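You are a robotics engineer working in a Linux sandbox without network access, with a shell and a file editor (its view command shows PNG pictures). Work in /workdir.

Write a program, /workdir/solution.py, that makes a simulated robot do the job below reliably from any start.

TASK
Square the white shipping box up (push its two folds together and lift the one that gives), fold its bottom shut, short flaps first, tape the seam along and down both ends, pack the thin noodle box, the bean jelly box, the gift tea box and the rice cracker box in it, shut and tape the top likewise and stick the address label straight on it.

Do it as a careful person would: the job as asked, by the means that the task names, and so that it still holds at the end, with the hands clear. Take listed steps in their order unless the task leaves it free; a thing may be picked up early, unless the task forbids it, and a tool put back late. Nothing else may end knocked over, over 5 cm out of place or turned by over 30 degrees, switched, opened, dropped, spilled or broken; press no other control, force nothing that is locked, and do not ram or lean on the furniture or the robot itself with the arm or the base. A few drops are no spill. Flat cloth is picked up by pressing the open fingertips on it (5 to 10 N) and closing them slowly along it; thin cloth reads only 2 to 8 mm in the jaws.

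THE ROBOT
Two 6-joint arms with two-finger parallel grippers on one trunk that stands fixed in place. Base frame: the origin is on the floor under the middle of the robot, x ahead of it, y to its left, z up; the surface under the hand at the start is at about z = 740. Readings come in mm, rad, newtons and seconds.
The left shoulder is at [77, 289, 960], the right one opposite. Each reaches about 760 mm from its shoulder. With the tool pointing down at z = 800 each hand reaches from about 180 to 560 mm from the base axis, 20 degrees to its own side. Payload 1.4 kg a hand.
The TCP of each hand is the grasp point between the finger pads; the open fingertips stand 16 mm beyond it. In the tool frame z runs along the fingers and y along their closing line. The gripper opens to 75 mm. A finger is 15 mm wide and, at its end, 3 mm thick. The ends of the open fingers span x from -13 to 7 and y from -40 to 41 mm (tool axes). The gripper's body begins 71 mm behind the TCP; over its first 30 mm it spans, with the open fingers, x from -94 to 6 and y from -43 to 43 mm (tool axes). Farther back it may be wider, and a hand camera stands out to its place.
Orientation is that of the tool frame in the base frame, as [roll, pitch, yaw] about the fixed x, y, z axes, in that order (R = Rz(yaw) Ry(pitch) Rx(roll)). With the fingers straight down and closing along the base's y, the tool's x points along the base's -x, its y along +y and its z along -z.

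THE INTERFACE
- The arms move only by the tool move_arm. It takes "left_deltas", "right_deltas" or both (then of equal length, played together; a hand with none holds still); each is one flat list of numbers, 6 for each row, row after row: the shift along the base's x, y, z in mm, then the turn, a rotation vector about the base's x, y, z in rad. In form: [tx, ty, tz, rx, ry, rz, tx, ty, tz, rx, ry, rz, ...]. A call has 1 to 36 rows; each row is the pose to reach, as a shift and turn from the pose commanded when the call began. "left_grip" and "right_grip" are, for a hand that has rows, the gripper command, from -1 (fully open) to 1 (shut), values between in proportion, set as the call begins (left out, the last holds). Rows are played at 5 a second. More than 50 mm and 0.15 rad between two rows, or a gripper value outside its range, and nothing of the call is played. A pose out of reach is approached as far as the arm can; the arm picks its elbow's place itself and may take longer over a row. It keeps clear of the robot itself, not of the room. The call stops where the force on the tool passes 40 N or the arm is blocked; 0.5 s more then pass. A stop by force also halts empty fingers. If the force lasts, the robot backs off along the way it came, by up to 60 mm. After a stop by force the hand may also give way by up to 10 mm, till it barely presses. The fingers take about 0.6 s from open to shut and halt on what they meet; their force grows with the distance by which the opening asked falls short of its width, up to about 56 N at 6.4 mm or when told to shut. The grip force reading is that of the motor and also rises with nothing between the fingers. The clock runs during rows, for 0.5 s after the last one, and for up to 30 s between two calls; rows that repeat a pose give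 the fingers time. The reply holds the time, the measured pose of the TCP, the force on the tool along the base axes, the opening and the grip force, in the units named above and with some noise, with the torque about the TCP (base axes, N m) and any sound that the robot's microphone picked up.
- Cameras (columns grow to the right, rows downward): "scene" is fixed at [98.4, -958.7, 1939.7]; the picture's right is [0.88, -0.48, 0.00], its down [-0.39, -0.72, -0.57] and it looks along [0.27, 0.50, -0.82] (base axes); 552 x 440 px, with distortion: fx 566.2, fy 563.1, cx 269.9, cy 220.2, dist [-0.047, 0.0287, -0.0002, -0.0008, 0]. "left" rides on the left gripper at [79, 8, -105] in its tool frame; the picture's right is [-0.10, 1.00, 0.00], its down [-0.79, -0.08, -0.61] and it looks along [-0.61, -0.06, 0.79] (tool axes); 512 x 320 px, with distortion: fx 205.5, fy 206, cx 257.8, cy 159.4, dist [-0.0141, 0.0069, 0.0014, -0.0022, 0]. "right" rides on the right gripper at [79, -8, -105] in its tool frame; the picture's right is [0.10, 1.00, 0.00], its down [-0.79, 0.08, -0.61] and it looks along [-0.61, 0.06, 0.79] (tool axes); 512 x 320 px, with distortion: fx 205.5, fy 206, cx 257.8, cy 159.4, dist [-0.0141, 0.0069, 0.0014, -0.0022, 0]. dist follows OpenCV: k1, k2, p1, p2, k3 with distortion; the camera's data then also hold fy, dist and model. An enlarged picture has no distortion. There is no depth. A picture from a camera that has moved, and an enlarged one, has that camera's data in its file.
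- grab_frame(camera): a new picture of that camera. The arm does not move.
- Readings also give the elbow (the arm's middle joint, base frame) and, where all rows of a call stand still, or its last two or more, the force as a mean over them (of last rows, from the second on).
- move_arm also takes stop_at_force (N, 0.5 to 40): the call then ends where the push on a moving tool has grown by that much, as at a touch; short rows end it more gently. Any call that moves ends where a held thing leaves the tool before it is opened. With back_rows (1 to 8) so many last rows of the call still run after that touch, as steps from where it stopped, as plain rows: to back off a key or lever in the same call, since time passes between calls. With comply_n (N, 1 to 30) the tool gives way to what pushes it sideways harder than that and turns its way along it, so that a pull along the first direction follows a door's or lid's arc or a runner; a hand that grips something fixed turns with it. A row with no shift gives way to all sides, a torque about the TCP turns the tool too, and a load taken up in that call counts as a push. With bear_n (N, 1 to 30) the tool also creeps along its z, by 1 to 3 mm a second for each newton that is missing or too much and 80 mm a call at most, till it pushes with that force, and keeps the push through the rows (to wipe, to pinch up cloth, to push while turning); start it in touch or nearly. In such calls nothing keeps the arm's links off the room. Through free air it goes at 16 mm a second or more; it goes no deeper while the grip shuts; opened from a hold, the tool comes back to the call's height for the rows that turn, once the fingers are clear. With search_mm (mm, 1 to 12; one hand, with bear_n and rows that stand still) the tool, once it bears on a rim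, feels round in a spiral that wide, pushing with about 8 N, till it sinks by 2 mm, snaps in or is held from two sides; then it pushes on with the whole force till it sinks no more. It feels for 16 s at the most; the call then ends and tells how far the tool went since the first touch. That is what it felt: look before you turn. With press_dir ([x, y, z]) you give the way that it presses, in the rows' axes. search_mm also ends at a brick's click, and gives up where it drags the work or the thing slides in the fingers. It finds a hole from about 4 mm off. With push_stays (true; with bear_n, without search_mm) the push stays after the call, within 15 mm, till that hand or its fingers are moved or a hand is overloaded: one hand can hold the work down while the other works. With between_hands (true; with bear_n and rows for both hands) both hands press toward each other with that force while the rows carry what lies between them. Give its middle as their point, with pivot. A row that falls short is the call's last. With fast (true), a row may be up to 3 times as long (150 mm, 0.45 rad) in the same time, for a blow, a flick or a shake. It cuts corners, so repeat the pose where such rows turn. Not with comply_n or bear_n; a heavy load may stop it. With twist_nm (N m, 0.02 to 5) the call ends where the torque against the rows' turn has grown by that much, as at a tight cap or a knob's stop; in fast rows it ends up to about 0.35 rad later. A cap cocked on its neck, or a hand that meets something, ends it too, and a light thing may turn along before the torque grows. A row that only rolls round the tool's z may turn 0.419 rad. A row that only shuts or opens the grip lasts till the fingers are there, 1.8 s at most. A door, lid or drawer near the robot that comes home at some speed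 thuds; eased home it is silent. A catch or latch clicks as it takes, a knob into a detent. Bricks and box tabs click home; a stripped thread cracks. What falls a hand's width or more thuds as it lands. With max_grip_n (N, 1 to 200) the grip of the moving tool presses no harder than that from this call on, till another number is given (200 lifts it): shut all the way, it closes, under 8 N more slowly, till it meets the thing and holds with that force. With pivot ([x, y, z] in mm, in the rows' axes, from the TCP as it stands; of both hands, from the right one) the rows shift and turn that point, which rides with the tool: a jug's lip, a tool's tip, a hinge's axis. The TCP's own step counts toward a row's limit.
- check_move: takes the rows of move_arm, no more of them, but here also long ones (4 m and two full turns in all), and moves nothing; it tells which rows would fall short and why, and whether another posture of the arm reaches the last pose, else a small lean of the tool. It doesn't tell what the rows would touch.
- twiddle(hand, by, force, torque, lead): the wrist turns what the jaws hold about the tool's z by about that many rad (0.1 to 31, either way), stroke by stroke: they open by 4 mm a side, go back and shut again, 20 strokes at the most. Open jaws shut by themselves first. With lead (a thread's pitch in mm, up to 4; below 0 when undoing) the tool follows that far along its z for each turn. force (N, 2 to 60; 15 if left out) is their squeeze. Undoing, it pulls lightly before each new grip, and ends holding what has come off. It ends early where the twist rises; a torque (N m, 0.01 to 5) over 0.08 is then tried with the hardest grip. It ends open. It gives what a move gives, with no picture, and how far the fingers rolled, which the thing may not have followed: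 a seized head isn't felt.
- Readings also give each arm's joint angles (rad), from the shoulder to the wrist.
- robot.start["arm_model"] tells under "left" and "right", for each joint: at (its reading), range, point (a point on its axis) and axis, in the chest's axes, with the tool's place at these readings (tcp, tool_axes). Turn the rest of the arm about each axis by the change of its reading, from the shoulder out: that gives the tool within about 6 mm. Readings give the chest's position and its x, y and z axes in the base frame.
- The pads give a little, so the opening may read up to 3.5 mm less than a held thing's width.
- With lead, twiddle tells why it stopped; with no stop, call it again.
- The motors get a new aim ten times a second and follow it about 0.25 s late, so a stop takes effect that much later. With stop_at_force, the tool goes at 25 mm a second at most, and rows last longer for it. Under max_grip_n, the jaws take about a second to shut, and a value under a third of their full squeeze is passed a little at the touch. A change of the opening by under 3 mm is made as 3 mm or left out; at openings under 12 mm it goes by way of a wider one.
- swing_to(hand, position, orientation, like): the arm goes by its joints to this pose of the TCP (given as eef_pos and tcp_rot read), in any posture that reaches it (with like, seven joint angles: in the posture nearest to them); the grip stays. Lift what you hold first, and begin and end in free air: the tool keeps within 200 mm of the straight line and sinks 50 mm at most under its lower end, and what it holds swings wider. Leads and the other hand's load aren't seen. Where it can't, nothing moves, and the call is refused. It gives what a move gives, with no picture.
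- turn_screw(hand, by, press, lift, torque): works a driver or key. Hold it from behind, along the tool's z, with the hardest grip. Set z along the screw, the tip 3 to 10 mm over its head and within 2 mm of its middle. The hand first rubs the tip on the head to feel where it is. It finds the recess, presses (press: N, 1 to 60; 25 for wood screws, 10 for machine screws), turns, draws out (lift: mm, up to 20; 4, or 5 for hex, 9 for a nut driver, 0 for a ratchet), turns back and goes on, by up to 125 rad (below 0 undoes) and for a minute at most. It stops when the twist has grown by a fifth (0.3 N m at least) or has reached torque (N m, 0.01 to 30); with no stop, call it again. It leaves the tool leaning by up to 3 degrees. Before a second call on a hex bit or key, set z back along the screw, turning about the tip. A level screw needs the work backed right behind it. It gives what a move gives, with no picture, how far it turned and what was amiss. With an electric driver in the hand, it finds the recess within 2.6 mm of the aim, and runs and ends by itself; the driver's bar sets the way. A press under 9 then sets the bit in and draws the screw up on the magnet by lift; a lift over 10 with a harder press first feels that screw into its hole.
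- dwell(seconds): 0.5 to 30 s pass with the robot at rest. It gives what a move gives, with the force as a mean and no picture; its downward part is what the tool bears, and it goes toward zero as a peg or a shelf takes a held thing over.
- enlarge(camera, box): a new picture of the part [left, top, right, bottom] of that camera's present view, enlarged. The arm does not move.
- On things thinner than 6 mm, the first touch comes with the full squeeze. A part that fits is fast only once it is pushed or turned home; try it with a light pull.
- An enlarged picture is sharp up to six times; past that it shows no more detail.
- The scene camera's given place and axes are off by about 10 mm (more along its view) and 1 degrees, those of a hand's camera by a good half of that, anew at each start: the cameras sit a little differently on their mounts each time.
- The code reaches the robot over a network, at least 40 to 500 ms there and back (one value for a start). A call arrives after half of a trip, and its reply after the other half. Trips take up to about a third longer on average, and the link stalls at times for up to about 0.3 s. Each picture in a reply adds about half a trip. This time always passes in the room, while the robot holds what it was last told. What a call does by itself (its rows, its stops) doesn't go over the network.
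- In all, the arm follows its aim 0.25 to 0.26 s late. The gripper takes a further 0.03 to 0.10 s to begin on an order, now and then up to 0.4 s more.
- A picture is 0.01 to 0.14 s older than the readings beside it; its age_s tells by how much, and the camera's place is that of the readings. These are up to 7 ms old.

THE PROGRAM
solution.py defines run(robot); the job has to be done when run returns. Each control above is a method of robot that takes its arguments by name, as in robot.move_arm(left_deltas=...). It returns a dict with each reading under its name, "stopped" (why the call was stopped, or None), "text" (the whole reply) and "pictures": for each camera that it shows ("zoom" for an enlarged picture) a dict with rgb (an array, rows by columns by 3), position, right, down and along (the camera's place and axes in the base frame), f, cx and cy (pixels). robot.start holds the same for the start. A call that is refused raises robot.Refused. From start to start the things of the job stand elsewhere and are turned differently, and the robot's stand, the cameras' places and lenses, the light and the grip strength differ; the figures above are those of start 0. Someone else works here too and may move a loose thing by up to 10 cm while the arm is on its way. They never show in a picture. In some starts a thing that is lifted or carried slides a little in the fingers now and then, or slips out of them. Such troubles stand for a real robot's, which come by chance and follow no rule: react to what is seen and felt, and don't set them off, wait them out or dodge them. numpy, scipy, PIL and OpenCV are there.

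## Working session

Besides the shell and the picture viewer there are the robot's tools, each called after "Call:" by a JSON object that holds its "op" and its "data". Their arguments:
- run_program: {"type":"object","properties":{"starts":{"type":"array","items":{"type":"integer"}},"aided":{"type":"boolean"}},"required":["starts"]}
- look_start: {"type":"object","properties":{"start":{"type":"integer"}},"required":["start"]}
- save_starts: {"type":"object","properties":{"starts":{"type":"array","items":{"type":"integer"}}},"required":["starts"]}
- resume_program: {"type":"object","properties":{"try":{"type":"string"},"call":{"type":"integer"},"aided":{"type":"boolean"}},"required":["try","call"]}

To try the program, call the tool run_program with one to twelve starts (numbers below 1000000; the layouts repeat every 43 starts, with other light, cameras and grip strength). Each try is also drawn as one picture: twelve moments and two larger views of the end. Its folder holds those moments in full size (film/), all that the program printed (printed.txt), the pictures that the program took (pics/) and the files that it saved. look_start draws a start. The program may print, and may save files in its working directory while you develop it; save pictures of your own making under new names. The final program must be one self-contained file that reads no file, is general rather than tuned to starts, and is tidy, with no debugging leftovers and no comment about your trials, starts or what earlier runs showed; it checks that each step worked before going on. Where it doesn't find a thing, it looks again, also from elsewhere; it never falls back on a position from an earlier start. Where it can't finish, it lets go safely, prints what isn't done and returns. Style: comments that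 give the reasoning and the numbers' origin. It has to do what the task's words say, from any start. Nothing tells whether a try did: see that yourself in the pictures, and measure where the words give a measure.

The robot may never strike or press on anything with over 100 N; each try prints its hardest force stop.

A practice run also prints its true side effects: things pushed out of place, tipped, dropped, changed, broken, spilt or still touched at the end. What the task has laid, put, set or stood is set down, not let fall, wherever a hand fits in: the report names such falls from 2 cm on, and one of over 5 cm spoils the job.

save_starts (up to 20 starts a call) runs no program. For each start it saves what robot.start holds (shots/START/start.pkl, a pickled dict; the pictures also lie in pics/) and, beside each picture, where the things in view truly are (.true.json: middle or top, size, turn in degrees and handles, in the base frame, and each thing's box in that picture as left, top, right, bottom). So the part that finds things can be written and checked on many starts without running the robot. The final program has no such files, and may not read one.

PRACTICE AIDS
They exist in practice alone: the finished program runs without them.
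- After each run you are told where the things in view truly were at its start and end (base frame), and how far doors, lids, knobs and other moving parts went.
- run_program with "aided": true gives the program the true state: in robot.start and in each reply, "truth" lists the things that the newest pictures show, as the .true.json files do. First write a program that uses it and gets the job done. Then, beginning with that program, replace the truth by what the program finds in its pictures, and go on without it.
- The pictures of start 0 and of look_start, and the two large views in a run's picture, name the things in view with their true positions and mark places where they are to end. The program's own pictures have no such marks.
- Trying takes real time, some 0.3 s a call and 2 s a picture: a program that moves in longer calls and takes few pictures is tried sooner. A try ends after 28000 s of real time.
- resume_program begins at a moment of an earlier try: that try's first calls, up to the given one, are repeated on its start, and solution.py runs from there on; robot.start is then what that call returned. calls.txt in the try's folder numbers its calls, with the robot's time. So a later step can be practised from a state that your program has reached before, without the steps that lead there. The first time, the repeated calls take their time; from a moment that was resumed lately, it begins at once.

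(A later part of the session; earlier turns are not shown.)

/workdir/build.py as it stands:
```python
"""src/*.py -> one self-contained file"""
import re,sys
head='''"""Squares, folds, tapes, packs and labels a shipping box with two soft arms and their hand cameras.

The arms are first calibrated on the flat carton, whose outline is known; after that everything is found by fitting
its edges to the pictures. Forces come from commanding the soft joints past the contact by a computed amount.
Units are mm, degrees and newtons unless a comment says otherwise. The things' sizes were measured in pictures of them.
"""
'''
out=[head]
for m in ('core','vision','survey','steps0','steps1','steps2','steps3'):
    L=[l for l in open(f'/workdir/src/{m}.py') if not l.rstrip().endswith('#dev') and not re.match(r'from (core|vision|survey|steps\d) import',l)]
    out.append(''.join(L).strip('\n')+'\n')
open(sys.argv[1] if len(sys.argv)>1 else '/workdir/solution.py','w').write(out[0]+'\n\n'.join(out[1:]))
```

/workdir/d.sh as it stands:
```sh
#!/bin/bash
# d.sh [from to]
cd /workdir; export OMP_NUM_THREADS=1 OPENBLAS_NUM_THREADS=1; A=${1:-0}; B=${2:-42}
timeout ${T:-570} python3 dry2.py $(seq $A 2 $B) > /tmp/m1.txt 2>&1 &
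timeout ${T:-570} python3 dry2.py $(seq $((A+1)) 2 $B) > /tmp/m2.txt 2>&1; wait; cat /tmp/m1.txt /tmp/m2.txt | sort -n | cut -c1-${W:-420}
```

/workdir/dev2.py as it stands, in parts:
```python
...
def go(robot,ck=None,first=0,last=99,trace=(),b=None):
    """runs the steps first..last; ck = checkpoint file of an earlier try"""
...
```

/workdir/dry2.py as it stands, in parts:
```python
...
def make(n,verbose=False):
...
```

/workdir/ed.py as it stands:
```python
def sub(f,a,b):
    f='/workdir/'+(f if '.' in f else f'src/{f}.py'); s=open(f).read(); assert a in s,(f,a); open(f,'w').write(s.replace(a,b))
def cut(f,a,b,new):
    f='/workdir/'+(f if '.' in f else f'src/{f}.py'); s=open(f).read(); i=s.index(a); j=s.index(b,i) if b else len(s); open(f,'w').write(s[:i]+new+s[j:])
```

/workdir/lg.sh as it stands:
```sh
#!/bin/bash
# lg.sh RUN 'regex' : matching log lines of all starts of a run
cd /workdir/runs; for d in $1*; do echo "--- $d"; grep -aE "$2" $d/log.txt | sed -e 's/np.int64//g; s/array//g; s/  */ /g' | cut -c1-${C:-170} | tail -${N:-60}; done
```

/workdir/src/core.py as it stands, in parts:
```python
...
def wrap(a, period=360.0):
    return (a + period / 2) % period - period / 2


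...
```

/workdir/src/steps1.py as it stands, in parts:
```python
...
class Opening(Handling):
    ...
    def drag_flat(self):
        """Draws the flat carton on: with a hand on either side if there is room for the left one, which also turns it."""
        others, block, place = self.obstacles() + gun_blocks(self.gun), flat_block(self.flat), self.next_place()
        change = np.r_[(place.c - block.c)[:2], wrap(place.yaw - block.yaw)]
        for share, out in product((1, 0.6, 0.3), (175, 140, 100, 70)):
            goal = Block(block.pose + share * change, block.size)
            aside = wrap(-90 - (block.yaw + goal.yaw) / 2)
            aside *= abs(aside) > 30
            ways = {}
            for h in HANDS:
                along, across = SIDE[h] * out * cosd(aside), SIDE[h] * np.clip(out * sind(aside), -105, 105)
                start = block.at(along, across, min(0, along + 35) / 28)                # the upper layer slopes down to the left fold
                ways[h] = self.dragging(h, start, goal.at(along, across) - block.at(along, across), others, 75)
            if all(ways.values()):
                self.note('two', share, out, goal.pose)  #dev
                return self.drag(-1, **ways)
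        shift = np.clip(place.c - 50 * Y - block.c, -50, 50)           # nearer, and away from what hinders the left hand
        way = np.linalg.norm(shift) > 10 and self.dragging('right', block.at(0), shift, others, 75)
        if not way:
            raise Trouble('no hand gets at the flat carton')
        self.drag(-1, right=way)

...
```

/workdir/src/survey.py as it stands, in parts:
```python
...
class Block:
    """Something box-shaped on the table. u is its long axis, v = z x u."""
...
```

View /workdir/v/a.png

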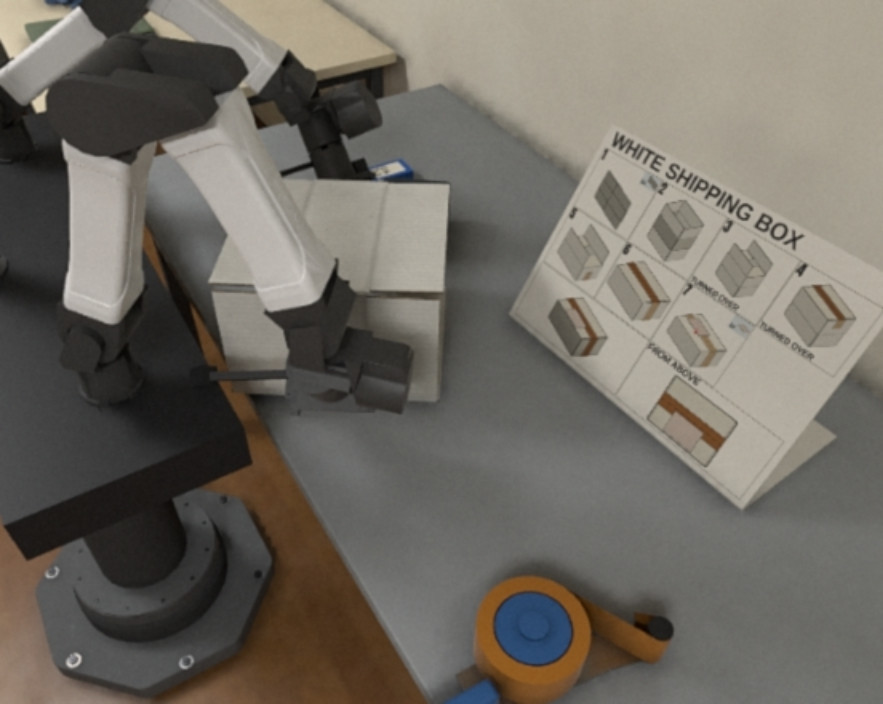

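```bash
cd /workdir && python3 - <<'EOF'
from ed import *
sub('steps1','''        for share, out in product((1, 0.6, 0.3), (175, 140, 100, 70)):
            goal = Block(block.pose + share * change, block.size)
            aside = wrap(-90 - (block.yaw + goal.yaw) / 2)
            aside *= abs(aside) > 30
''','''        for nearer, share, out in product((0, 30), (1, 0.6, 0.3), (175, 140, 100, 70)):
            goal = Block(block.pose + share * change, block.size)
            aside = wrap(-90 - (block.yaw + goal.yaw) / 2)              # the hands stand across from each other, at this angle to its length
            aside = aside * (abs(aside) > 30) + nearer
''')
EOF
cat /tmp/dry_mc.txt | sed 's/let_go:36[0-9] l [a-z]* [-0-9.]*;\?//g; s/lay_label:26[03] [lr] ARM \(5[6-9]\|60\);\?//g; s/  */ /g' | grep -vE '^[0-9]+ ok [^:]*$' | awk '$1>142' | cut -c1-330;  for n in 51 56 40; do UPTO=3 python3 dry2.py $n v | grep -v gun | cut -c1-200; done; python3 - <<'EOF'
import sys; sys.argv=['x']
from dry2 import *
for n in (77,82,125,134,34,39,5,30):
    b=make(n); print(n,b.goods['thin noodle box'].pose,b.label, b.edge)
b=make(111); print(b.label,b.edge,b.flat)
EOF
```

```text
   station [ 426.8 -275.   -90. ] 15.807669344884392 False
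   flat [ 499.  -264.3 -108.3] [ 426.8 -275.   -90. ]
   two 1 175 [ 426.8 -360.   -90. ]
   flat [ 419.  -278.9  -87.1] [ 426.8 -275.   -90. ]
   crease 744.0918961119058 0 -0.1580688967859487
   slid 2 1.9771412441965595
   span 415.7926464156821 18.509942454834857
   over
   over
   tumble {'left': (38, 0), 'right': (38, 35)}
   pinch
   top
51 ok 151 [ 426.8 -275.   -90. ] [ 332.1 -730.4    6. ] 2 at_folds:153 r j3 0.0; crack_open:163 r j3 0.02 (3s)
   station [ 400. -285.  -90.] 11.904349438506355 False
   flat [ 523.2 -310.7 -109. ] [ 400. -285.  -90.]
   two 1 175 [ 400. -370.  -90.]
   flat [ 388.8 -279.8  -89.2] [ 400. -285.  -90.]
   crease 744.0925407646845 0 -0.15439700455920047
   slid 2 1.977547059413837
   span 415.7971008149436 18.516141791548023
   over
   over
   tumble {'left': (38, 0), 'right': (38, 35)}
   pinch
   top
56 ok 160 [ 400. -285.  -90.] [ 309.4 -744.     3. ] 2  (3s)
   station [ 433. -265.  -90.] -43.48069439888593 ('gift tea box', (1, np.float64(-12.0), np.float64(-7.0), np.float64(0.0), np.float64(-0.0)), array([380., 230.,   0.]))
   gripped gift tea box 52.0 52.0
   station [ 433. -235.  -90.] 19.28025556988659 False
   flat [ 549.  -303.3  -83.8] [ 433. -235.  -90.]
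   flat [ 489.  -276.6  -83.8] [ 433. -235.  -90.]
   two 1 175 [ 433. -320.  -90.]
   flat [ 423. -225.  -90.] [ 433. -235.  -90.]
   crease 744.0933005916136 0 -0.15411924797251686
   slid 2 1.9766685263848558
   span 415.790721157323 18.51044885619575
   over
   over
   tumble {'left': (38, 0), 'right': (38, 35)}
   pinch
   top
40 ok 191 [ 433. -235.  -90.] [ 354.4 -715.4    9. ] Ct 12  (4s)
77 [788.3 129.7  -5.5] [599.9  -6.1  -3. ] 283.8959509205638
82 [816.9 278.7  96.9] [641.2 139.   11. ] 321.5796979245772
125 [758.3 156.   90.8] [615.2   2.5  11. ] 295.61140808095536
134 [ 740.4  204.7 -117.8] [695.   34.7 -26. ] 316.38810214898075
34 [738. 269. -22.] [616.  93.  -3.] 300
39 [675. 289. 112.] [527. 125.  11.] 207.4206407288842
5 [ 676.  191. -104.] [641.  10. -26.] 262.37326779743825
30 [724.5 146.4  33.9] [689.9  -2.3 -27.1] 318.0
[466.8 -55.   12. ] 171.35172135951524 [ 327.9 -287.1  -97.3]
```

Call:
{"op": "resume_program", "data": {"try": "104_start161", "call": 128, "aided": true}}

```text
start 161: the program ran to its end; ended at 403 s after 54 calls; force stops 0; side effects: none; picture: runs/105_start161/film.png
truly, at the start (base frame, mm): thin noodle box middle [593.0, 88.0, 754.0], turned 178.0 degrees; white shipping box inside top [340.0, -302.0, 828.0], turned -77.0 degrees; bean jelly box middle [354.0, -91.0, 755.0], turned -7.0 degrees; gift tea box middle [356.0, 0.0, 760.0], turned 4.0 degrees; rice cracker box middle [417.0, 161.0, 760.0], turned -101.0 degrees; address label middle [552.0, -61.0, 815.0], turned -128.0 degrees; white shipping box left bottom flap middle [288.0, -278.0, 749.0], turned to 0.0 degrees (shut 90.0, open 0.0); white shipping box front bottom flap middle [292.0, -313.0, 742.0], turned to 0.0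 degrees (shut 90.0, open 0.0); white shipping box left wall middle [376.0, -258.0, 749.0], turned to 2.0 degrees (shut 90.0, open 0.0); white shipping box left top flap middle [464.0, -238.0, 749.0], turned to 0.0 degrees (shut 90.0, open 0.0); white shipping box back bottom flap middle [330.0, -479.0, 752.0], turned to 0.0 degrees (shut 90.0, open 0.0); white shipping box front top flap middle [475.0, -272.0, 742.0], turned to 0.0 degrees (shut 90.0, open 0.0); white shipping box back wall middle [422.0, -458.0, 752.0], turned to 178.0 degrees (shut 90.0, open 0.0); white shipping box right bottom flap middle [342.0, -512.0, 745.0], turned to -0.0 degrees (shut 90.0, open 0.0); white shipping box back top flap middle [513.0, -437.0, 752.0], turned to 0.0 degrees (shut 90.0, open 0.0); white shipping box right top flap middle [517.0, -472.0, 745.0], turned to -0.0 degrees (shut 90.0, open 0.0)
truly, at the end (base frame, mm): white shipping box middle [313.0, -301.0, 876.0], turned -89.0 degrees; thin noodle box middle [593.0, 88.0, 754.0], turned 178.0 degrees; bean jelly box middle [398.0, 73.0, 755.0], turned 0.0 degrees; gift tea box middle [356.0, 0.0, 760.0], turned 4.0 degrees; rice cracker box middle [417.0, 161.0, 760.0], turned -101.0 degrees; address label middle [553.0, -61.0, 815.0], turned -128.0 degrees; white shipping box right bottom flap middle [402.0, -426.0, 966.0], turned to -1.1 degrees (shut 90.0, open 0.0); white shipping box right wall middle [402.0, -425.0, 876.0], turned to 87.1 degrees (shut 90.0, open 0.0); white shipping box front bottom flap middle [314.0, -301.0, 970.0], turned to 1.3 degrees (shut 90.0, open 0.0); white shipping box right top flap middle [402.0, -425.0, 787.0], turned to -0.0 degrees (shut 90.0, open 0.0); white shipping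 box back bottom flap middle [487.0, -306.0, 970.0], turned to -1.3 degrees (shut 90.0, open 0.0); white shipping box back wall middle [486.0, -306.0, 876.0], turned to 92.9 degrees (shut 90.0, open 0.0); blue tape gun middle [278.0, -758.0, 769.0], turned -2.0 degrees; white shipping box front top flap middle [313.0, -301.0, 783.0], turned to 0.7 degrees (shut 90.0, open 0.0); white shipping box left bottom flap middle [397.0, -185.0, 966.0], turned to 4.0 degrees (shut 90.0, open 0.0); white shipping box back top flap middle [487.0, -306.0, 783.0], turned to -0.2 degrees (shut 90.0, open 0.0)
truly, parts that move: white shipping box left bottom flap turns from 90 (shut) to 0 (open) degrees: 0 at the start, 0 to 18.6 on the way, 4 at the end; white shipping box front bottom flap turns from 90 (shut) to 0 (open) degrees: 0 at the start, -0.4 to 2.9 on the way, 1.3 at the end; white shipping box left wall turns from 90 (shut) to 0 (open) degrees: 2 at the start, 2 to 135 on the way, 87.1 at the end; white shipping box left top flap turns from 90 (shut) to 0 (open) degrees: 0 at the start, 0 to 6.8 on the way, 1.3 at the end; white shipping box back bottom flap turns from 90 (shut) to 0 (open) degrees: 0 at the start, -1.4 to 0 on the way, -1.3 at the end; white shipping box front top flap turns from 90 (shut) to 0 (open) degrees: 0 at the start, 0 to 0.8 on the way, 0.7 at the end; white shipping box back wall turns from 90 (shut) to 0 (open) degrees: 178 at the start, 45 to 178 on the way, 92.9 at the end; white shipping box right bottom flap turns from 90 (shut) to 0 (open) degrees: -0 at the start, -1.2 to -0 on the way, -1.1 at the end
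```

```bash
cd /workdir && ./lg.sh 105_start161 'find the carton|tumble|FAILED|over|~|==' | cut -c1-150; cat > solution.py <<'EOF'
import sys; sys.path.insert(0,'/workdir')
from dev2 import *
def run(robot): go(robot,'104_start161/s2',3,4)
EOF
```

```text
--- 105_start161
== 3 standing it up
[131 269s] find the carton (([ 381.9, -234.1, -104.8, 25.6]), 175, 403, 31)
[140 316s] over
[147 325s] find the carton (([ 359. , -255.2, -111.5, -3.1]), 156, 397, 14)
[147 325s] tumble {'left': (38, 20), 'right': (38, 35)}
[163 369s] find the carton (([ 381.4, -299.8, -92.5, 3.1]), 178, 410, 26)
[163 369s] tumble {'left': (38, 20), 'right': (38, 35)}
[179 400s] find the carton (([ 379.6, -304.9, -89.8, 2.5]), 205, 406, 54)
== 4 setting it straight
[182 400s] find the carton (([ 379.6, -305. , -89.8, 2.4]), 210, 406, 58)
```

Call:
{"op": "resume_program", "data": {"try": "104_start161", "call": 160, "aided": true}}

```text
start 161: the program ran to its end; ended at 498 s after 49 calls; force stops 0; side effects: none; picture: runs/106_start161/film.png
truly, at the start (base frame, mm): thin noodle box middle [593.0, 88.0, 754.0], turned 178.0 degrees; white shipping box inside top [340.0, -302.0, 828.0], turned -77.0 degrees; bean jelly box middle [354.0, -91.0, 755.0], turned -7.0 degrees; gift tea box middle [356.0, 0.0, 760.0], turned 4.0 degrees; rice cracker box middle [417.0, 161.0, 760.0], turned -101.0 degrees; address label middle [552.0, -61.0, 815.0], turned -128.0 degrees; white shipping box left bottom flap middle [288.0, -278.0, 749.0], turned to 0.0 degrees (shut 90.0, open 0.0); white shipping box front bottom flap middle [292.0, -313.0, 742.0], turned to 0.0 degrees (shut 90.0, open 0.0); white shipping box left wall middle [376.0, -258.0, 749.0], turned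 to 2.0 degrees (shut 90.0, open 0.0); white shipping box left top flap middle [464.0, -238.0, 749.0], turned to 0.0 degrees (shut 90.0, open 0.0); white shipping box back bottom flap middle [330.0, -479.0, 752.0], turned to 0.0 degrees (shut 90.0, open 0.0); white shipping box front top flap middle [475.0, -272.0, 742.0], turned to 0.0 degrees (shut 90.0, open 0.0); white shipping box back wall middle [422.0, -458.0, 752.0], turned to 178.0 degrees (shut 90.0, open 0.0); white shipping box right bottom flap middle [342.0, -512.0, 745.0], turned to -0.0 degrees (shut 90.0, open 0.0); white shipping box back top flap middle [513.0, -437.0, 752.0], turned to 0.0 degrees (shut 90.0, open 0.0); white shipping box right top flap middle [517.0, -472.0, 745.0], turned to -0.0 degrees (shut 90.0, open 0.0)
truly, at the end (base frame, mm): white shipping box middle [312.0, -302.0, 876.0], turned -89.0 degrees; thin noodle box middle [593.0, 88.0, 754.0], turned 178.0 degrees; white shipping box inside top [399.0, -301.0, 921.0], turned -89.0 degrees; bean jelly box middle [398.0, 73.0, 755.0], turned 0.0 degrees; gift tea box middle [356.0, 0.0, 760.0], turned 4.0 degrees; rice cracker box middle [417.0, 161.0, 760.0], turned -101.0 degrees; address label middle [553.0, -61.0, 815.0], turned -128.0 degrees; white shipping box right bottom flap middle [401.0, -423.0, 966.0], turned to -0.3 degrees (shut 90.0, open 0.0); white shipping box right wall middle [401.0, -422.0, 876.0], turned to 90.0 degrees (shut 90.0, open 0.0); white shipping box front bottom flap middle [312.0, -302.0, 970.0], turned to 0.1 degrees (shut 90.0, open 0.0); white shipping box right top flap middle [401.0, -422.0, 787.0], turned to -0.0 degrees (shut 90.0, open 0.0); white shipping box back bottom flap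 middle [487.0, -299.0, 970.0], turned to -1.2 degrees (shut 90.0, open 0.0); white shipping box back wall middle [486.0, -299.0, 876.0], turned to 90.0 degrees (shut 90.0, open 0.0); blue tape gun middle [278.0, -758.0, 769.0], turned -2.0 degrees; white shipping box front top flap middle [312.0, -302.0, 783.0], turned to 0.2 degrees (shut 90.0, open 0.0); white shipping box left bottom flap middle [397.0, -183.0, 966.0], turned to 5.5 degrees (shut 90.0, open 0.0)
truly, parts that move: white shipping box left bottom flap turns from 90 (shut) to 0 (open) degrees: 0 at the start, 0 to 6.5 on the way, 5.5 at the end; white shipping box front bottom flap turns from 90 (shut) to 0 (open) degrees: 0 at the start, -0.5 to 2.2 on the way, 0.1 at the end; white shipping box left wall turns from 90 (shut) to 0 (open) degrees: 2 at the start, 2 to 135 on the way, 90 at the end; white shipping box left top flap turns from 90 (shut) to 0 (open) degrees: 0 at the start, 0 to 5.6 on the way, 1.3 at the end; white shipping box back bottom flap turns from 90 (shut) to 0 (open) degrees: 0 at the start, -1.4 to 0 on the way, -1.2 at the end; white shipping box front top flap turns from 90 (shut) to 0 (open) degrees: 0 at the start, 0 to 0.5 on the way, 0.2 at the end; white shipping box back wall turns from 90 (shut) to 0 (open) degrees: 178 at the start, 45 to 178 on the way, 90 at the end; white shipping box right bottom flap turns from 90 (shut) to 0 (open) degrees: -0 at the start, -0.3 to 0.1 on the way, -0.3 at the end
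```

```bash
cd /workdir && ./lg.sh 106_start161 'find the carton|tumble|FAILED|over|~|==' | cut -c1-150; UPTO=3 ./d.sh | awk '$2!="ok" || /:/' | cut -c1-200; rm -rf src_107; cp -r src src_107; python3 build.py && cp solution.py final_107.py && wc solution.py && python3 -m pyflakes solution.py; grep -nE '#dev|note\(|pickle|open\(' solution.py | head
```

```text
--- 106_start161
== 3 standing it up
[131 269s] find the carton (([ 351.1, -245.3, -124.5, -3.1]), 169, 396, 27)
[131 269s] tumble {'left': (46, 35), 'right': (38, 35)}
[147 430s] find the carton (([ 366. , -317.7, -93. , -3.7]), 156, 392, 10)
[147 430s] tumble {'left': (38, 0), 'right': (38, 35)}
[164 476s] find the carton (([ 380.9, -308.5, -89.8, 3. ]), 220, 405, 64)
== 4 setting it straight
[167 476s] find the carton (([ 380.9, -308.5, -89.8, 3.1]), 214, 405, 61)
[177 497s] find the carton (([ 378. , -302.3, -89.8, -0.5]), 222, 407, 69)
7 ok 151 [ 400. -275.  -90.] [ 303.5 -730.2    3. ] 2 shift_gun:255 r j3 0.0 (3s)
  2242  15824 122135 solution.py
1486:    def crack_open(self, height):
1540:            hands = self.crack_open(height)
python3.13: No module named pyflakes
```

Call:
{"op": "run_program", "data": {"starts": [333,334,335,336,337,338,339,340,341,342,343,344]}}

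```text
start 333: the program ran to its end; ended at 1397 s after 709 calls; force stops 0; side effects: none; picture: runs/107_start333/film.png
truly, at the start (base frame, mm): thin noodle box middle [593.0, 88.0, 754.0], turned 178.0 degrees; white shipping box inside top [340.0, -302.0, 828.0], turned -77.0 degrees; bean jelly box middle [354.0, -91.0, 755.0], turned -7.0 degrees; gift tea box middle [356.0, 0.0, 760.0], turned 4.0 degrees; rice cracker box middle [417.0, 161.0, 760.0], turned -101.0 degrees; address label middle [552.0, -61.0, 815.0], turned -128.0 degrees; white shipping box front bottom flap middle [292.0, -313.0, 742.0], turned to 0.0 degrees (shut 90.0, open 0.0); white shipping box left bottom flap middle [288.0, -278.0, 749.0], turned to 0.0 degrees (shut 90.0, open 0.0); white shipping box left wall middle [376.0, -258.0, 749.0], turned to 2.0 degrees (shut 90.0, open 0.0); white shipping box back bottom flap middle [330.0, -479.0, 752.0], turned to 0.0 degrees (shut 90.0, open 0.0); white shipping box back wall middle [422.0, -458.0, 752.0], turned to 178.0 degrees (shut 90.0, open 0.0); white shipping box right bottom flap middle [342.0, -512.0, 745.0], turned to -0.0 degrees (shut 90.0, open 0.0); white shipping box left top flap middle [464.0, -238.0, 749.0], turned to 0.0 degrees (shut 90.0, open 0.0); white shipping box front top flap middle [475.0, -272.0, 742.0], turned to 0.0 degrees (shut 90.0, open 0.0); white shipping box back top flap middle [513.0, -437.0, 752.0], turned to 0.0 degrees (shut 90.0, open 0.0); white shipping box right top flap middle [517.0, -472.0, 745.0], turned to -0.0 degrees (shut 90.0, open 0.0)
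truly, at the end (base frame, mm): white shipping box middle [437.0, -364.0, 792.0], turned 175.0 degrees; address label middle [450.0, -234.0, 845.0], turned -93.0 degrees; blue tape gun middle [398.0, -664.0, 769.0], turned 18.0 degrees; white shipping box front top flap middle [441.0, -321.0, 843.0], turned to 90.1 degrees (shut 90.0, open 0.0); white shipping box right top flap middle [364.0, -268.0, 839.0], turned to 89.9 degrees (shut 90.0, open 0.0); white shipping box left top flap middle [520.0, -285.0, 839.0], turned to 89.9 degrees (shut 90.0, open 0.0); white shipping box right wall middle [321.0, -266.0, 792.0], turned to 87.9 degrees (shut 90.0, open 0.0); white shipping box back top flap middle [443.0, -233.0, 843.0], turned to 90.1 degrees (shut 90.0, open 0.0); white shipping box front bottom flap middle [441.0, -321.0, 742.0], turned to 90.0 degrees (shut 90.0, open 0.0); box leaflet middle [707.0, -527.0, 873.0], turned -86.0 degrees; white shipping box left wall middle [564.0, -288.0, 792.0], turned to 87.9 degrees (shut 90.0, open 0.0); white shipping box back wall middle [447.0, -190.0, 792.0], turned to 92.1 degrees (shut 90.0, open 0.0)
truly, parts that move: white shipping box front bottom flap turns from 90 (shut) to 0 (open) degrees: 0 at the start, -0.5 to 90.3 on the way, 90 at the end; white shipping box left bottom flap turns from 90 (shut) to 0 (open) degrees: 0 at the start, 0 to 104.4 on the way, 89.7 at the end; white shipping box left wall turns from 90 (shut) to 0 (open) degrees: 2 at the start, 2 to 135 on the way, 87.9 at the end; white shipping box back bottom flap turns from 90 (shut) to 0 (open) degrees: 0 at the start, -0.9 to 90.3 on the way, 90 at the end; white shipping box back wall turns from 90 (shut) to 0 (open) degrees: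 178 at the start, 45 to 178 on the way, 92.1 at the end; white shipping box right bottom flap turns from 90 (shut) to 0 (open) degrees: -0 at the start, -0 to 103.3 on the way, 89.7 at the end; white shipping box left top flap turns from 90 (shut) to 0 (open) degrees: 0 at the start, 0 to 102.3 on the way, 89.9 at the end; white shipping box front top flap turns from 90 (shut) to 0 (open) degrees: 0 at the start, -0.8 to 90.3 on the way, 90.1 at the end

start 334: the program ran to its end; ended at 1448 s after 708 calls; force stops 0; side effects: none; picture: runs/107_start334/film.png
truly, at the start (base frame, mm): white shipping box middle [463.0, -241.0, 742.0], turned -94.0 degrees; thin noodle box middle [446.0, 128.0, 754.0], turned -179.0 degrees; white shipping box inside top [419.0, -238.0, 828.0], turned -94.0 degrees; bean jelly box middle [353.0, -55.0, 755.0], turned 2.0 degrees; gift tea box middle [423.0, 272.0, 760.0], turned 75.0 degrees; rice cracker box middle [322.0, 55.0, 760.0], turned 175.0 degrees; address label middle [557.0, 14.0, 815.0], turned -119.0 degrees; white shipping box left bottom flap middle [376.0, -200.0, 749.0], turned to 0.0 degrees (shut 90.0, open 0.0); white shipping box front bottom flap middle [370.0, -235.0, 742.0], turned to 0.0 degrees (shut 90.0, open 0.0); white shipping box left wall middle [466.0, -206.0, 749.0], turned to 2.0 degrees (shut 90.0, open 0.0); white shipping box back bottom flap middle [359.0, -404.0, 752.0], turned to 0.0 degrees (shut 90.0, open 0.0); white shipping box left top flap middle [555.0, -212.0, 749.0], turned to 0.0 degrees (shut 90.0, open 0.0); white shipping box front top flap middle [557.0, -247.0, 742.0], turned to 0.0 degrees (shut 90.0, open 0.0); white shipping box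 right bottom flap middle [361.0, -440.0, 745.0], turned to -0.0 degrees (shut 90.0, open 0.0); white shipping box back wall middle [453.0, -411.0, 752.0], turned to 178.0 degrees (shut 90.0, open 0.0); label feeder middle [580.0, 1.0, 777.0], turned -119.0 degrees
truly, at the end (base frame, mm): white shipping box middle [404.0, -363.0, 792.0], turned 174.0 degrees; address label middle [422.0, -236.0, 845.0], turned -95.0 degrees; blue tape gun middle [421.0, -627.0, 769.0], turned 21.0 degrees; white shipping box front top flap middle [408.0, -320.0, 843.0], turned to 90.1 degrees (shut 90.0, open 0.0); white shipping box right top flap middle [334.0, -269.0, 839.0], turned to 89.9 degrees (shut 90.0, open 0.0); white shipping box left top flap middle [491.0, -285.0, 839.0], turned to 89.9 degrees (shut 90.0, open 0.0); white shipping box front bottom flap middle [408.0, -320.0, 742.0], turned to 90.0 degrees (shut 90.0, open 0.0); white shipping box back top flap middle [417.0, -234.0, 843.0], turned to 90.1 degrees (shut 90.0, open 0.0); white shipping box right wall middle [291.0, -265.0, 792.0], turned to 90.0 degrees (shut 90.0, open 0.0); white shipping box left wall middle [534.0, -289.0, 792.0], turned to 90.0 degrees (shut 90.0, open 0.0)
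truly, parts that move: white shipping box left bottom flap turns from 90 (shut) to 0 (open) degrees: 0 at the start, 0 to 94.8 on the way, 89.7 at the end; white shipping box front bottom flap turns from 90 (shut) to 0 (open) degrees: 0 at the start, -0.7 to 90.3 on the way, 90 at the end; white shipping box left wall turns from 90 (shut) to 0 (open) degrees: 2 at the start, 2 to 135 on the way, 90 at the end; white shipping box back bottom flap turns from 90 (shut) to 0 (open) degrees: 0 at the start, 0 to 90.3 on the way, 90 at the end; white shipping box left top flap turns from 90 (shut) to 0 (open) degrees: 0 at the start, 0 to 104 on the way, 89.9 at the end; white shipping box front top flap turns from 90 (shut) to 0 (open) degrees: 0 at the start, -0.8 to 90.3 on the way, 90.1 at the end; white shipping box right bottom flap turns from 90 (shut) to 0 (open) degrees: -0 at the start, -0 to 107.5 on the way, 89.7 at the end; white shipping box back wall turns from 90 (shut) to 0 (open) degrees: 178 at the start, 45 to 178 on the way, 90 at the end

start 335: the program ran to its end; ended at 1836 s after 812 calls; force stops 0; side effects: none; picture: runs/107_start335/film.png
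truly, at the start (base frame, mm): white shipping box middle [498.0, -125.0, 742.0], turned -93.0 degrees; thin noodle box middle [738.0, 269.0, 754.0], turned -22.0 degrees; white shipping box inside top [454.0, -123.0, 828.0], turned -93.0 degrees; bean jelly box middle [452.0, 105.0, 755.0], turned 175.0 degrees; gift tea box middle [591.0, 267.0, 760.0], turned -56.0 degrees; rice cracker box middle [447.0, 291.0, 760.0], turned 117.0 degrees; address label middle [616.0, 93.0, 815.0], turned -93.0 degrees; white shipping box left bottom flap middle [410.0, -86.0, 749.0], turned to 0.0 degrees (shut 90.0, open 0.0); white shipping box front bottom flap middle [405.0, -121.0, 742.0], turned to 0.0 degrees (shut 90.0, open 0.0); white shipping box left wall middle [500.0, -90.0, 749.0], turned to 2.0 degrees (shut 90.0, open 0.0); white shipping box back bottom flap middle [396.0, -290.0, 752.0], turned to 0.0 degrees (shut 90.0, open 0.0); white shipping box right bottom flap middle [398.0, -325.0, 745.0], turned to -0.0 degrees (shut 90.0, open 0.0); white shipping box back wall middle [489.0, -295.0, 752.0], turned to 178.0 degrees (shut 90.0, open 0.0); white shipping box left top flap middle [590.0, -95.0, 749.0], turned to 0.0 degrees (shut 90.0, open 0.0); white shipping box right wall middle [487.0, -330.0, 745.0], turned to 2.0 degrees (shut 90.0, open 0.0); white shipping box front top flap middle [592.0, -130.0, 742.0], turned to 0.0 degrees (shut 90.0, open 0.0)
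truly, at the end (base frame, mm): white shipping box middle [479.0, -325.0, 792.0], turned 172.0 degrees; address label middle [493.0, -196.0, 845.0], turned -97.0 degrees; blue tape gun middle [561.0, -548.0, 769.0], turned 5.0 degrees; white shipping box front top flap middle [485.0, -283.0, 843.0], turned to 90.1 degrees (shut 90.0, open 0.0); white shipping box right top flap middle [410.0, -227.0, 839.0], turned to 89.9 degrees (shut 90.0, open 0.0); white shipping box right wall middle [367.0, -223.0, 792.0], turned to 87.9 degrees (shut 90.0, open 0.0); white shipping box left top flap middle [565.0, -251.0, 839.0], turned to 89.9 degrees (shut 90.0, open 0.0); white shipping box front bottom flap middle [485.0, -283.0, 742.0], turned to 90.0 degrees (shut 90.0, open 0.0); white shipping box back top flap middle [490.0, -195.0, 843.0], turned to 90.1 degrees (shut 90.0, open 0.0)
truly, parts that move: white shipping box left bottom flap turns from 90 (shut) to 0 (open) degrees: 0 at the start, 0 to 102.9 on the way, 89.7 at the end; white shipping box front bottom flap turns from 90 (shut) to 0 (open) degrees: 0 at the start, -0.4 to 90.3 on the way, 90 at the end; white shipping box left wall turns from 90 (shut) to 0 (open) degrees: 2 at the start, 2 to 135 on the way, 87.9 at the end; white shipping box back bottom flap turns from 90 (shut) to 0 (open) degrees: 0 at the start, -1.8 to 90.3 on the way, 90 at the end; white shipping box right bottom flap turns from 90 (shut) to 0 (open) degrees: -0 at the start, -0.4 to 108.6 on the way, 89.7 at the end; white shipping box back wall turns from 90 (shut) to 0 (open) degrees: 178 at the start, 45 to 178 on the way, 92.1 at the end; white shipping box left top flap turns from 90 (shut) to 0 (open) degrees: 0 at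 the start, -1 to 104 on the way, 89.9 at the end; white shipping box right wall turns from 90 (shut) to 0 (open) degrees: 2 at the start, 2 to 135 on the way, 87.9 at the end

start 336: the program ran to its end; ended at 1571 s after 705 calls; force stops 0; side effects: none; picture: runs/107_start336/film.png
truly, at the start (base frame, mm): white shipping box middle [462.0, -155.0, 742.0], turned -88.0 degrees; thin noodle box middle [623.0, 326.0, 754.0], turned -152.0 degrees; white shipping box inside top [418.0, -156.0, 828.0], turned -88.0 degrees; bean jelly box middle [485.0, 64.0, 755.0], turned -15.0 degrees; gift tea box middle [492.0, 165.0, 760.0], turned -1.0 degrees; rice cracker box middle [445.0, 290.0, 760.0], turned 165.0 degrees; address label middle [625.0, 156.0, 815.0], turned -111.0 degrees; white shipping box left bottom flap middle [371.0, -123.0, 749.0], turned to 0.0 degrees (shut 90.0, open 0.0); white shipping box front bottom flap middle [369.0, -159.0, 742.0], turned to 0.0 degrees (shut 90.0, open 0.0); white shipping box left wall middle [461.0, -120.0, 749.0], turned to 2.0 degrees (shut 90.0, open 0.0); white shipping box back bottom flap middle [376.0, -328.0, 752.0], turned to 0.0 degrees (shut 90.0, open 0.0); white shipping box left top flap middle [551.0, -116.0, 749.0], turned to 0.0 degrees (shut 90.0, open 0.0); white shipping box front top flap middle [556.0, -151.0, 742.0], turned to 0.0 degrees (shut 90.0, open 0.0); white shipping box right bottom flap middle [381.0, -363.0, 745.0], turned to -0.0 degrees (shut 90.0, open 0.0); white shipping box back wall middle [470.0, -324.0, 752.0], turned to 178.0 degrees (shut 90.0, open 0.0); white shipping box right wall middle [471.0, -360.0, 745.0], turned to 2.0 degrees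 (shut 90.0, open 0.0)
truly, at the end (base frame, mm): white shipping box middle [429.0, -326.0, 792.0], turned 173.0 degrees; address label middle [442.0, -197.0, 845.0], turned -97.0 degrees; white shipping box front top flap middle [434.0, -283.0, 843.0], turned to 90.1 degrees (shut 90.0, open 0.0); blue tape gun middle [557.0, -516.0, 769.0], turned 8.0 degrees; white shipping box right top flap middle [360.0, -231.0, 839.0], turned to 89.9 degrees (shut 90.0, open 0.0); white shipping box left top flap middle [516.0, -249.0, 839.0], turned to 89.9 degrees (shut 90.0, open 0.0); white shipping box front bottom flap middle [434.0, -283.0, 742.0], turned to 90.0 degrees (shut 90.0, open 0.0); white shipping box right wall middle [317.0, -226.0, 792.0], turned to 89.6 degrees (shut 90.0, open 0.0); white shipping box back top flap middle [443.0, -196.0, 843.0], turned to 90.1 degrees (shut 90.0, open 0.0)
truly, parts that move: white shipping box left bottom flap turns from 90 (shut) to 0 (open) degrees: 0 at the start, 0 to 97.3 on the way, 89.7 at the end; white shipping box front bottom flap turns from 90 (shut) to 0 (open) degrees: 0 at the start, -0.1 to 90.3 on the way, 90 at the end; white shipping box left wall turns from 90 (shut) to 0 (open) degrees: 2 at the start, 2 to 135 on the way, 89.6 at the end; white shipping box back bottom flap turns from 90 (shut) to 0 (open) degrees: 0 at the start, -0.8 to 90.3 on the way, 90 at the end; white shipping box left top flap turns from 90 (shut) to 0 (open) degrees: 0 at the start, 0 to 104.1 on the way, 89.9 at the end; white shipping box front top flap turns from 90 (shut) to 0 (open) degrees: 0 at the start, -0.7 to 90.3 on the way, 90.1 at the end; white shipping box right bottom flap turns from 90 (shut) to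 0 (open) degrees: -0 at the start, -0 to 107.1 on the way, 89.7 at the end; white shipping box back wall turns from 90 (shut) to 0 (open) degrees: 178 at the start, 45 to 178 on the way, 90.4 at the end

start 337: the program ran to its end; ended at 874 s after 382 calls; force stops 0; side effects: none; picture: runs/107_start337/film.png
truly, at the start (base frame, mm): white shipping box middle [390.0, -215.0, 742.0], turned -90.0 degrees; thin noodle box middle [458.0, 152.0, 754.0], turned -36.0 degrees; white shipping box inside top [345.0, -215.0, 828.0], turned -90.0 degrees; bean jelly box middle [335.0, -30.0, 755.0], turned 2.0 degrees; gift tea box middle [320.0, 48.0, 760.0], turned -2.0 degrees; rice cracker box middle [315.0, 130.0, 760.0], turned 1.0 degrees; address label middle [525.0, 0.0, 815.0], turned -90.0 degrees; white shipping box left wall middle [390.0, -180.0, 749.0], turned to 2.0 degrees (shut 90.0, open 0.0); white shipping box left bottom flap middle [300.0, -180.0, 749.0], turned to 0.0 degrees (shut 90.0, open 0.0); white shipping box front bottom flap middle [296.0, -215.0, 742.0], turned to 0.0 degrees (shut 90.0, open 0.0); white shipping box left top flap middle [480.0, -180.0, 749.0], turned to 0.0 degrees (shut 90.0, open 0.0); white shipping box front top flap middle [484.0, -215.0, 742.0], turned to 0.0 degrees (shut 90.0, open 0.0); white shipping box back wall middle [390.0, -385.0, 752.0], turned to 178.0 degrees (shut 90.0, open 0.0); white shipping box back bottom flap middle [296.0, -385.0, 752.0], turned to 0.0 degrees (shut 90.0, open 0.0); white shipping box back top flap middle [484.0, -385.0, 752.0], turned to 0.0 degrees (shut 90.0, open 0.0); white shipping box right wall middle [390.0, -420.0, 745.0], turned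 to 2.0 degrees (shut 90.0, open 0.0)
truly, at the end (base frame, mm): white shipping box middle [492.0, -259.0, 876.0], turned 98.0 degrees; thin noodle box middle [458.0, 152.0, 754.0], turned -36.0 degrees; white shipping box inside top [406.0, -271.0, 921.0], turned 98.0 degrees; bean jelly box middle [335.0, -30.0, 755.0], turned 2.0 degrees; gift tea box middle [320.0, 48.0, 760.0], turned -2.0 degrees; rice cracker box middle [315.0, 130.0, 760.0], turned 1.0 degrees; address label middle [525.0, 0.0, 815.0], turned -90.0 degrees; white shipping box left wall middle [423.0, -389.0, 876.0], turned to 88.1 degrees (shut 90.0, open 0.0); white shipping box left bottom flap middle [418.0, -346.0, 923.0], turned to 90.0 degrees (shut 90.0, open 0.0); blue tape gun middle [433.0, -613.0, 767.0], turned 117.0 degrees; white shipping box back bottom flap middle [362.0, -272.0, 927.0], turned to 90.3 degrees (shut 90.0, open 0.0); white shipping box left top flap middle [423.0, -389.0, 787.0], turned to 0.0 degrees (shut 90.0, open 0.0); white shipping box back wall middle [319.0, -278.0, 876.0], turned to 91.9 degrees (shut 90.0, open 0.0); white shipping box front bottom flap middle [449.0, -265.0, 927.0], turned to 90.2 degrees (shut 90.0, open 0.0); white shipping box back top flap middle [320.0, -278.0, 783.0], turned to 1.0 degrees (shut 90.0, open 0.0); white shipping box right bottom flap middle [393.0, -191.0, 923.0], turned to 90.0 degrees (shut 90.0, open 0.0)
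truly, parts that move: white shipping box left wall turns from 90 (shut) to 0 (open) degrees: 2 at the start, 2 to 135 on the way, 88.1 at the end; white shipping box left bottom flap turns from 90 (shut) to 0 (open) degrees: 0 at the start, 0 to 107.4 on the way, 90 at the end; white shipping box front bottom flap turns from 90 (shut) to 0 (open) degrees: 0 at the start, -0.4 to 90.3 on the way, 90.2 at the end; white shipping box left top flap turns from 90 (shut) to 0 (open) degrees: 0 at the start, 0 to 0 on the way, 0 at the end; white shipping box front top flap turns from 90 (shut) to 0 (open) degrees: 0 at the start, -0.3 to 1.1 on the way, 0.2 at the end; white shipping box back wall turns from 90 (shut) to 0 (open) degrees: 178 at the start, 45 to 178 on the way, 91.9 at the end; white shipping box back bottom flap turns from 90 (shut) to 0 (open) degrees: 0 at the start, -1 to 90.3 on the way, 90.3 at the end; white shipping box back top flap turns from 90 (shut) to 0 (open) degrees: 0 at the start, 0 to 2.4 on the way, 1 at the end
Trouble with taping the bottom: stopped in row 1 (right hand): the held thing left the tool; the commanded pose is now the measured one
Trouble with taping the bottom: the tape gun is not to be seen
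Trouble with taping the bottom: the tape gun is not to be seen
Trouble with taping the bottom: the tape gun is not to be seen
Not done: taping the bottom, turning the box over, packing, setting it straight again, folding the top shut, taping the top, laying the label on, smoothing it down, putting the tape gun back.

start 338: the program ran to its end; ended at 1466 s after 711 calls; force stops 0; side effects: none; picture: runs/107_start338/film.png
truly, at the start (base frame, mm): white shipping box middle [426.0, -162.0, 742.0], turned -66.0 degrees; thin noodle box middle [555.0, 296.0, 754.0], turned -98.0 degrees; white shipping box inside top [385.0, -180.0, 828.0], turned -66.0 degrees; bean jelly box middle [409.0, 372.0, 755.0], turned -47.0 degrees; gift tea box middle [356.0, 40.0, 760.0], turned 163.0 degrees; rice cracker box middle [350.0, 179.0, 760.0], turned 3.0 degrees; address label middle [537.0, 108.0, 815.0], turned -85.0 degrees; white shipping box left bottom flap middle [330.0, -166.0, 749.0], turned to 0.0 degrees (shut 90.0, open 0.0); white shipping box front bottom flap middle [340.0, -200.0, 742.0], turned to 0.0 degrees (shut 90.0, open 0.0); white shipping box left wall middle [412.0, -130.0, 749.0], turned to 2.0 degrees (shut 90.0, open 0.0); white shipping box left top flap middle [494.0, -93.0, 749.0], turned to 0.0 degrees (shut 90.0, open 0.0); white shipping box front top flap middle [512.0, -124.0, 742.0], turned to 0.0 degrees (shut 90.0, open 0.0); white shipping box back bottom flap middle [409.0, -355.0, 752.0], turned to 0.0 degrees (shut 90.0, open 0.0); white shipping box back wall middle [495.0, -317.0, 752.0], turned to 178.0 degrees (shut 90.0, open 0.0); white shipping box right bottom flap middle [427.0, -386.0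, 745.0], turned to -0.0 degrees (shut 90.0, open 0.0); white shipping box right wall middle [509.0, -350.0, 745.0], turned to 2.0 degrees (shut 90.0, open 0.0)
truly, at the end (base frame, mm): white shipping box middle [384.0, -324.0, 792.0], turned 174.0 degrees; address label middle [397.0, -195.0, 845.0], turned -96.0 degrees; white shipping box front top flap middle [389.0, -281.0, 843.0], turned to 90.1 degrees (shut 90.0, open 0.0); blue tape gun middle [560.0, -536.0, 769.0], turned 13.0 degrees; white shipping box right top flap middle [312.0, -228.0, 839.0], turned to 89.9 degrees (shut 90.0, open 0.0); white shipping box left top flap middle [469.0, -248.0, 839.0], turned to 89.9 degrees (shut 90.0, open 0.0); white shipping box front bottom flap middle [389.0, -281.0, 742.0], turned to 90.0 degrees (shut 90.0, open 0.0); white shipping box back top flap middle [392.0, -194.0, 843.0], turned to 90.2 degrees (shut 90.0, open 0.0); white shipping box right wall middle [269.0, -224.0, 792.0], turned to 87.8 degrees (shut 90.0, open 0.0)
truly, parts that move: white shipping box left bottom flap turns from 90 (shut) to 0 (open) degrees: 0 at the start, 0 to 106 on the way, 89.7 at the end; white shipping box front bottom flap turns from 90 (shut) to 0 (open) degrees: 0 at the start, -0.3 to 90.3 on the way, 90 at the end; white shipping box left wall turns from 90 (shut) to 0 (open) degrees: 2 at the start, 2 to 135 on the way, 87.8 at the end; white shipping box left top flap turns from 90 (shut) to 0 (open) degrees: 0 at the start, 0 to 97.8 on the way, 89.9 at the end; white shipping box front top flap turns from 90 (shut) to 0 (open) degrees: 0 at the start, -1.4 to 90.3 on the way, 90.1 at the end; white shipping box back bottom flap turns from 90 (shut)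 to 0 (open) degrees: 0 at the start, -1 to 90.3 on the way, 90 at the end; white shipping box back wall turns from 90 (shut) to 0 (open) degrees: 178 at the start, 45 to 178 on the way, 92.2 at the end; white shipping box right bottom flap turns from 90 (shut) to 0 (open) degrees: -0 at the start, -0 to 96.6 on the way, 89.7 at the end

start 339: the program ran to its end; ended at 1477 s after 699 calls; force stops 0; side effects: none; picture: runs/107_start339/film.png
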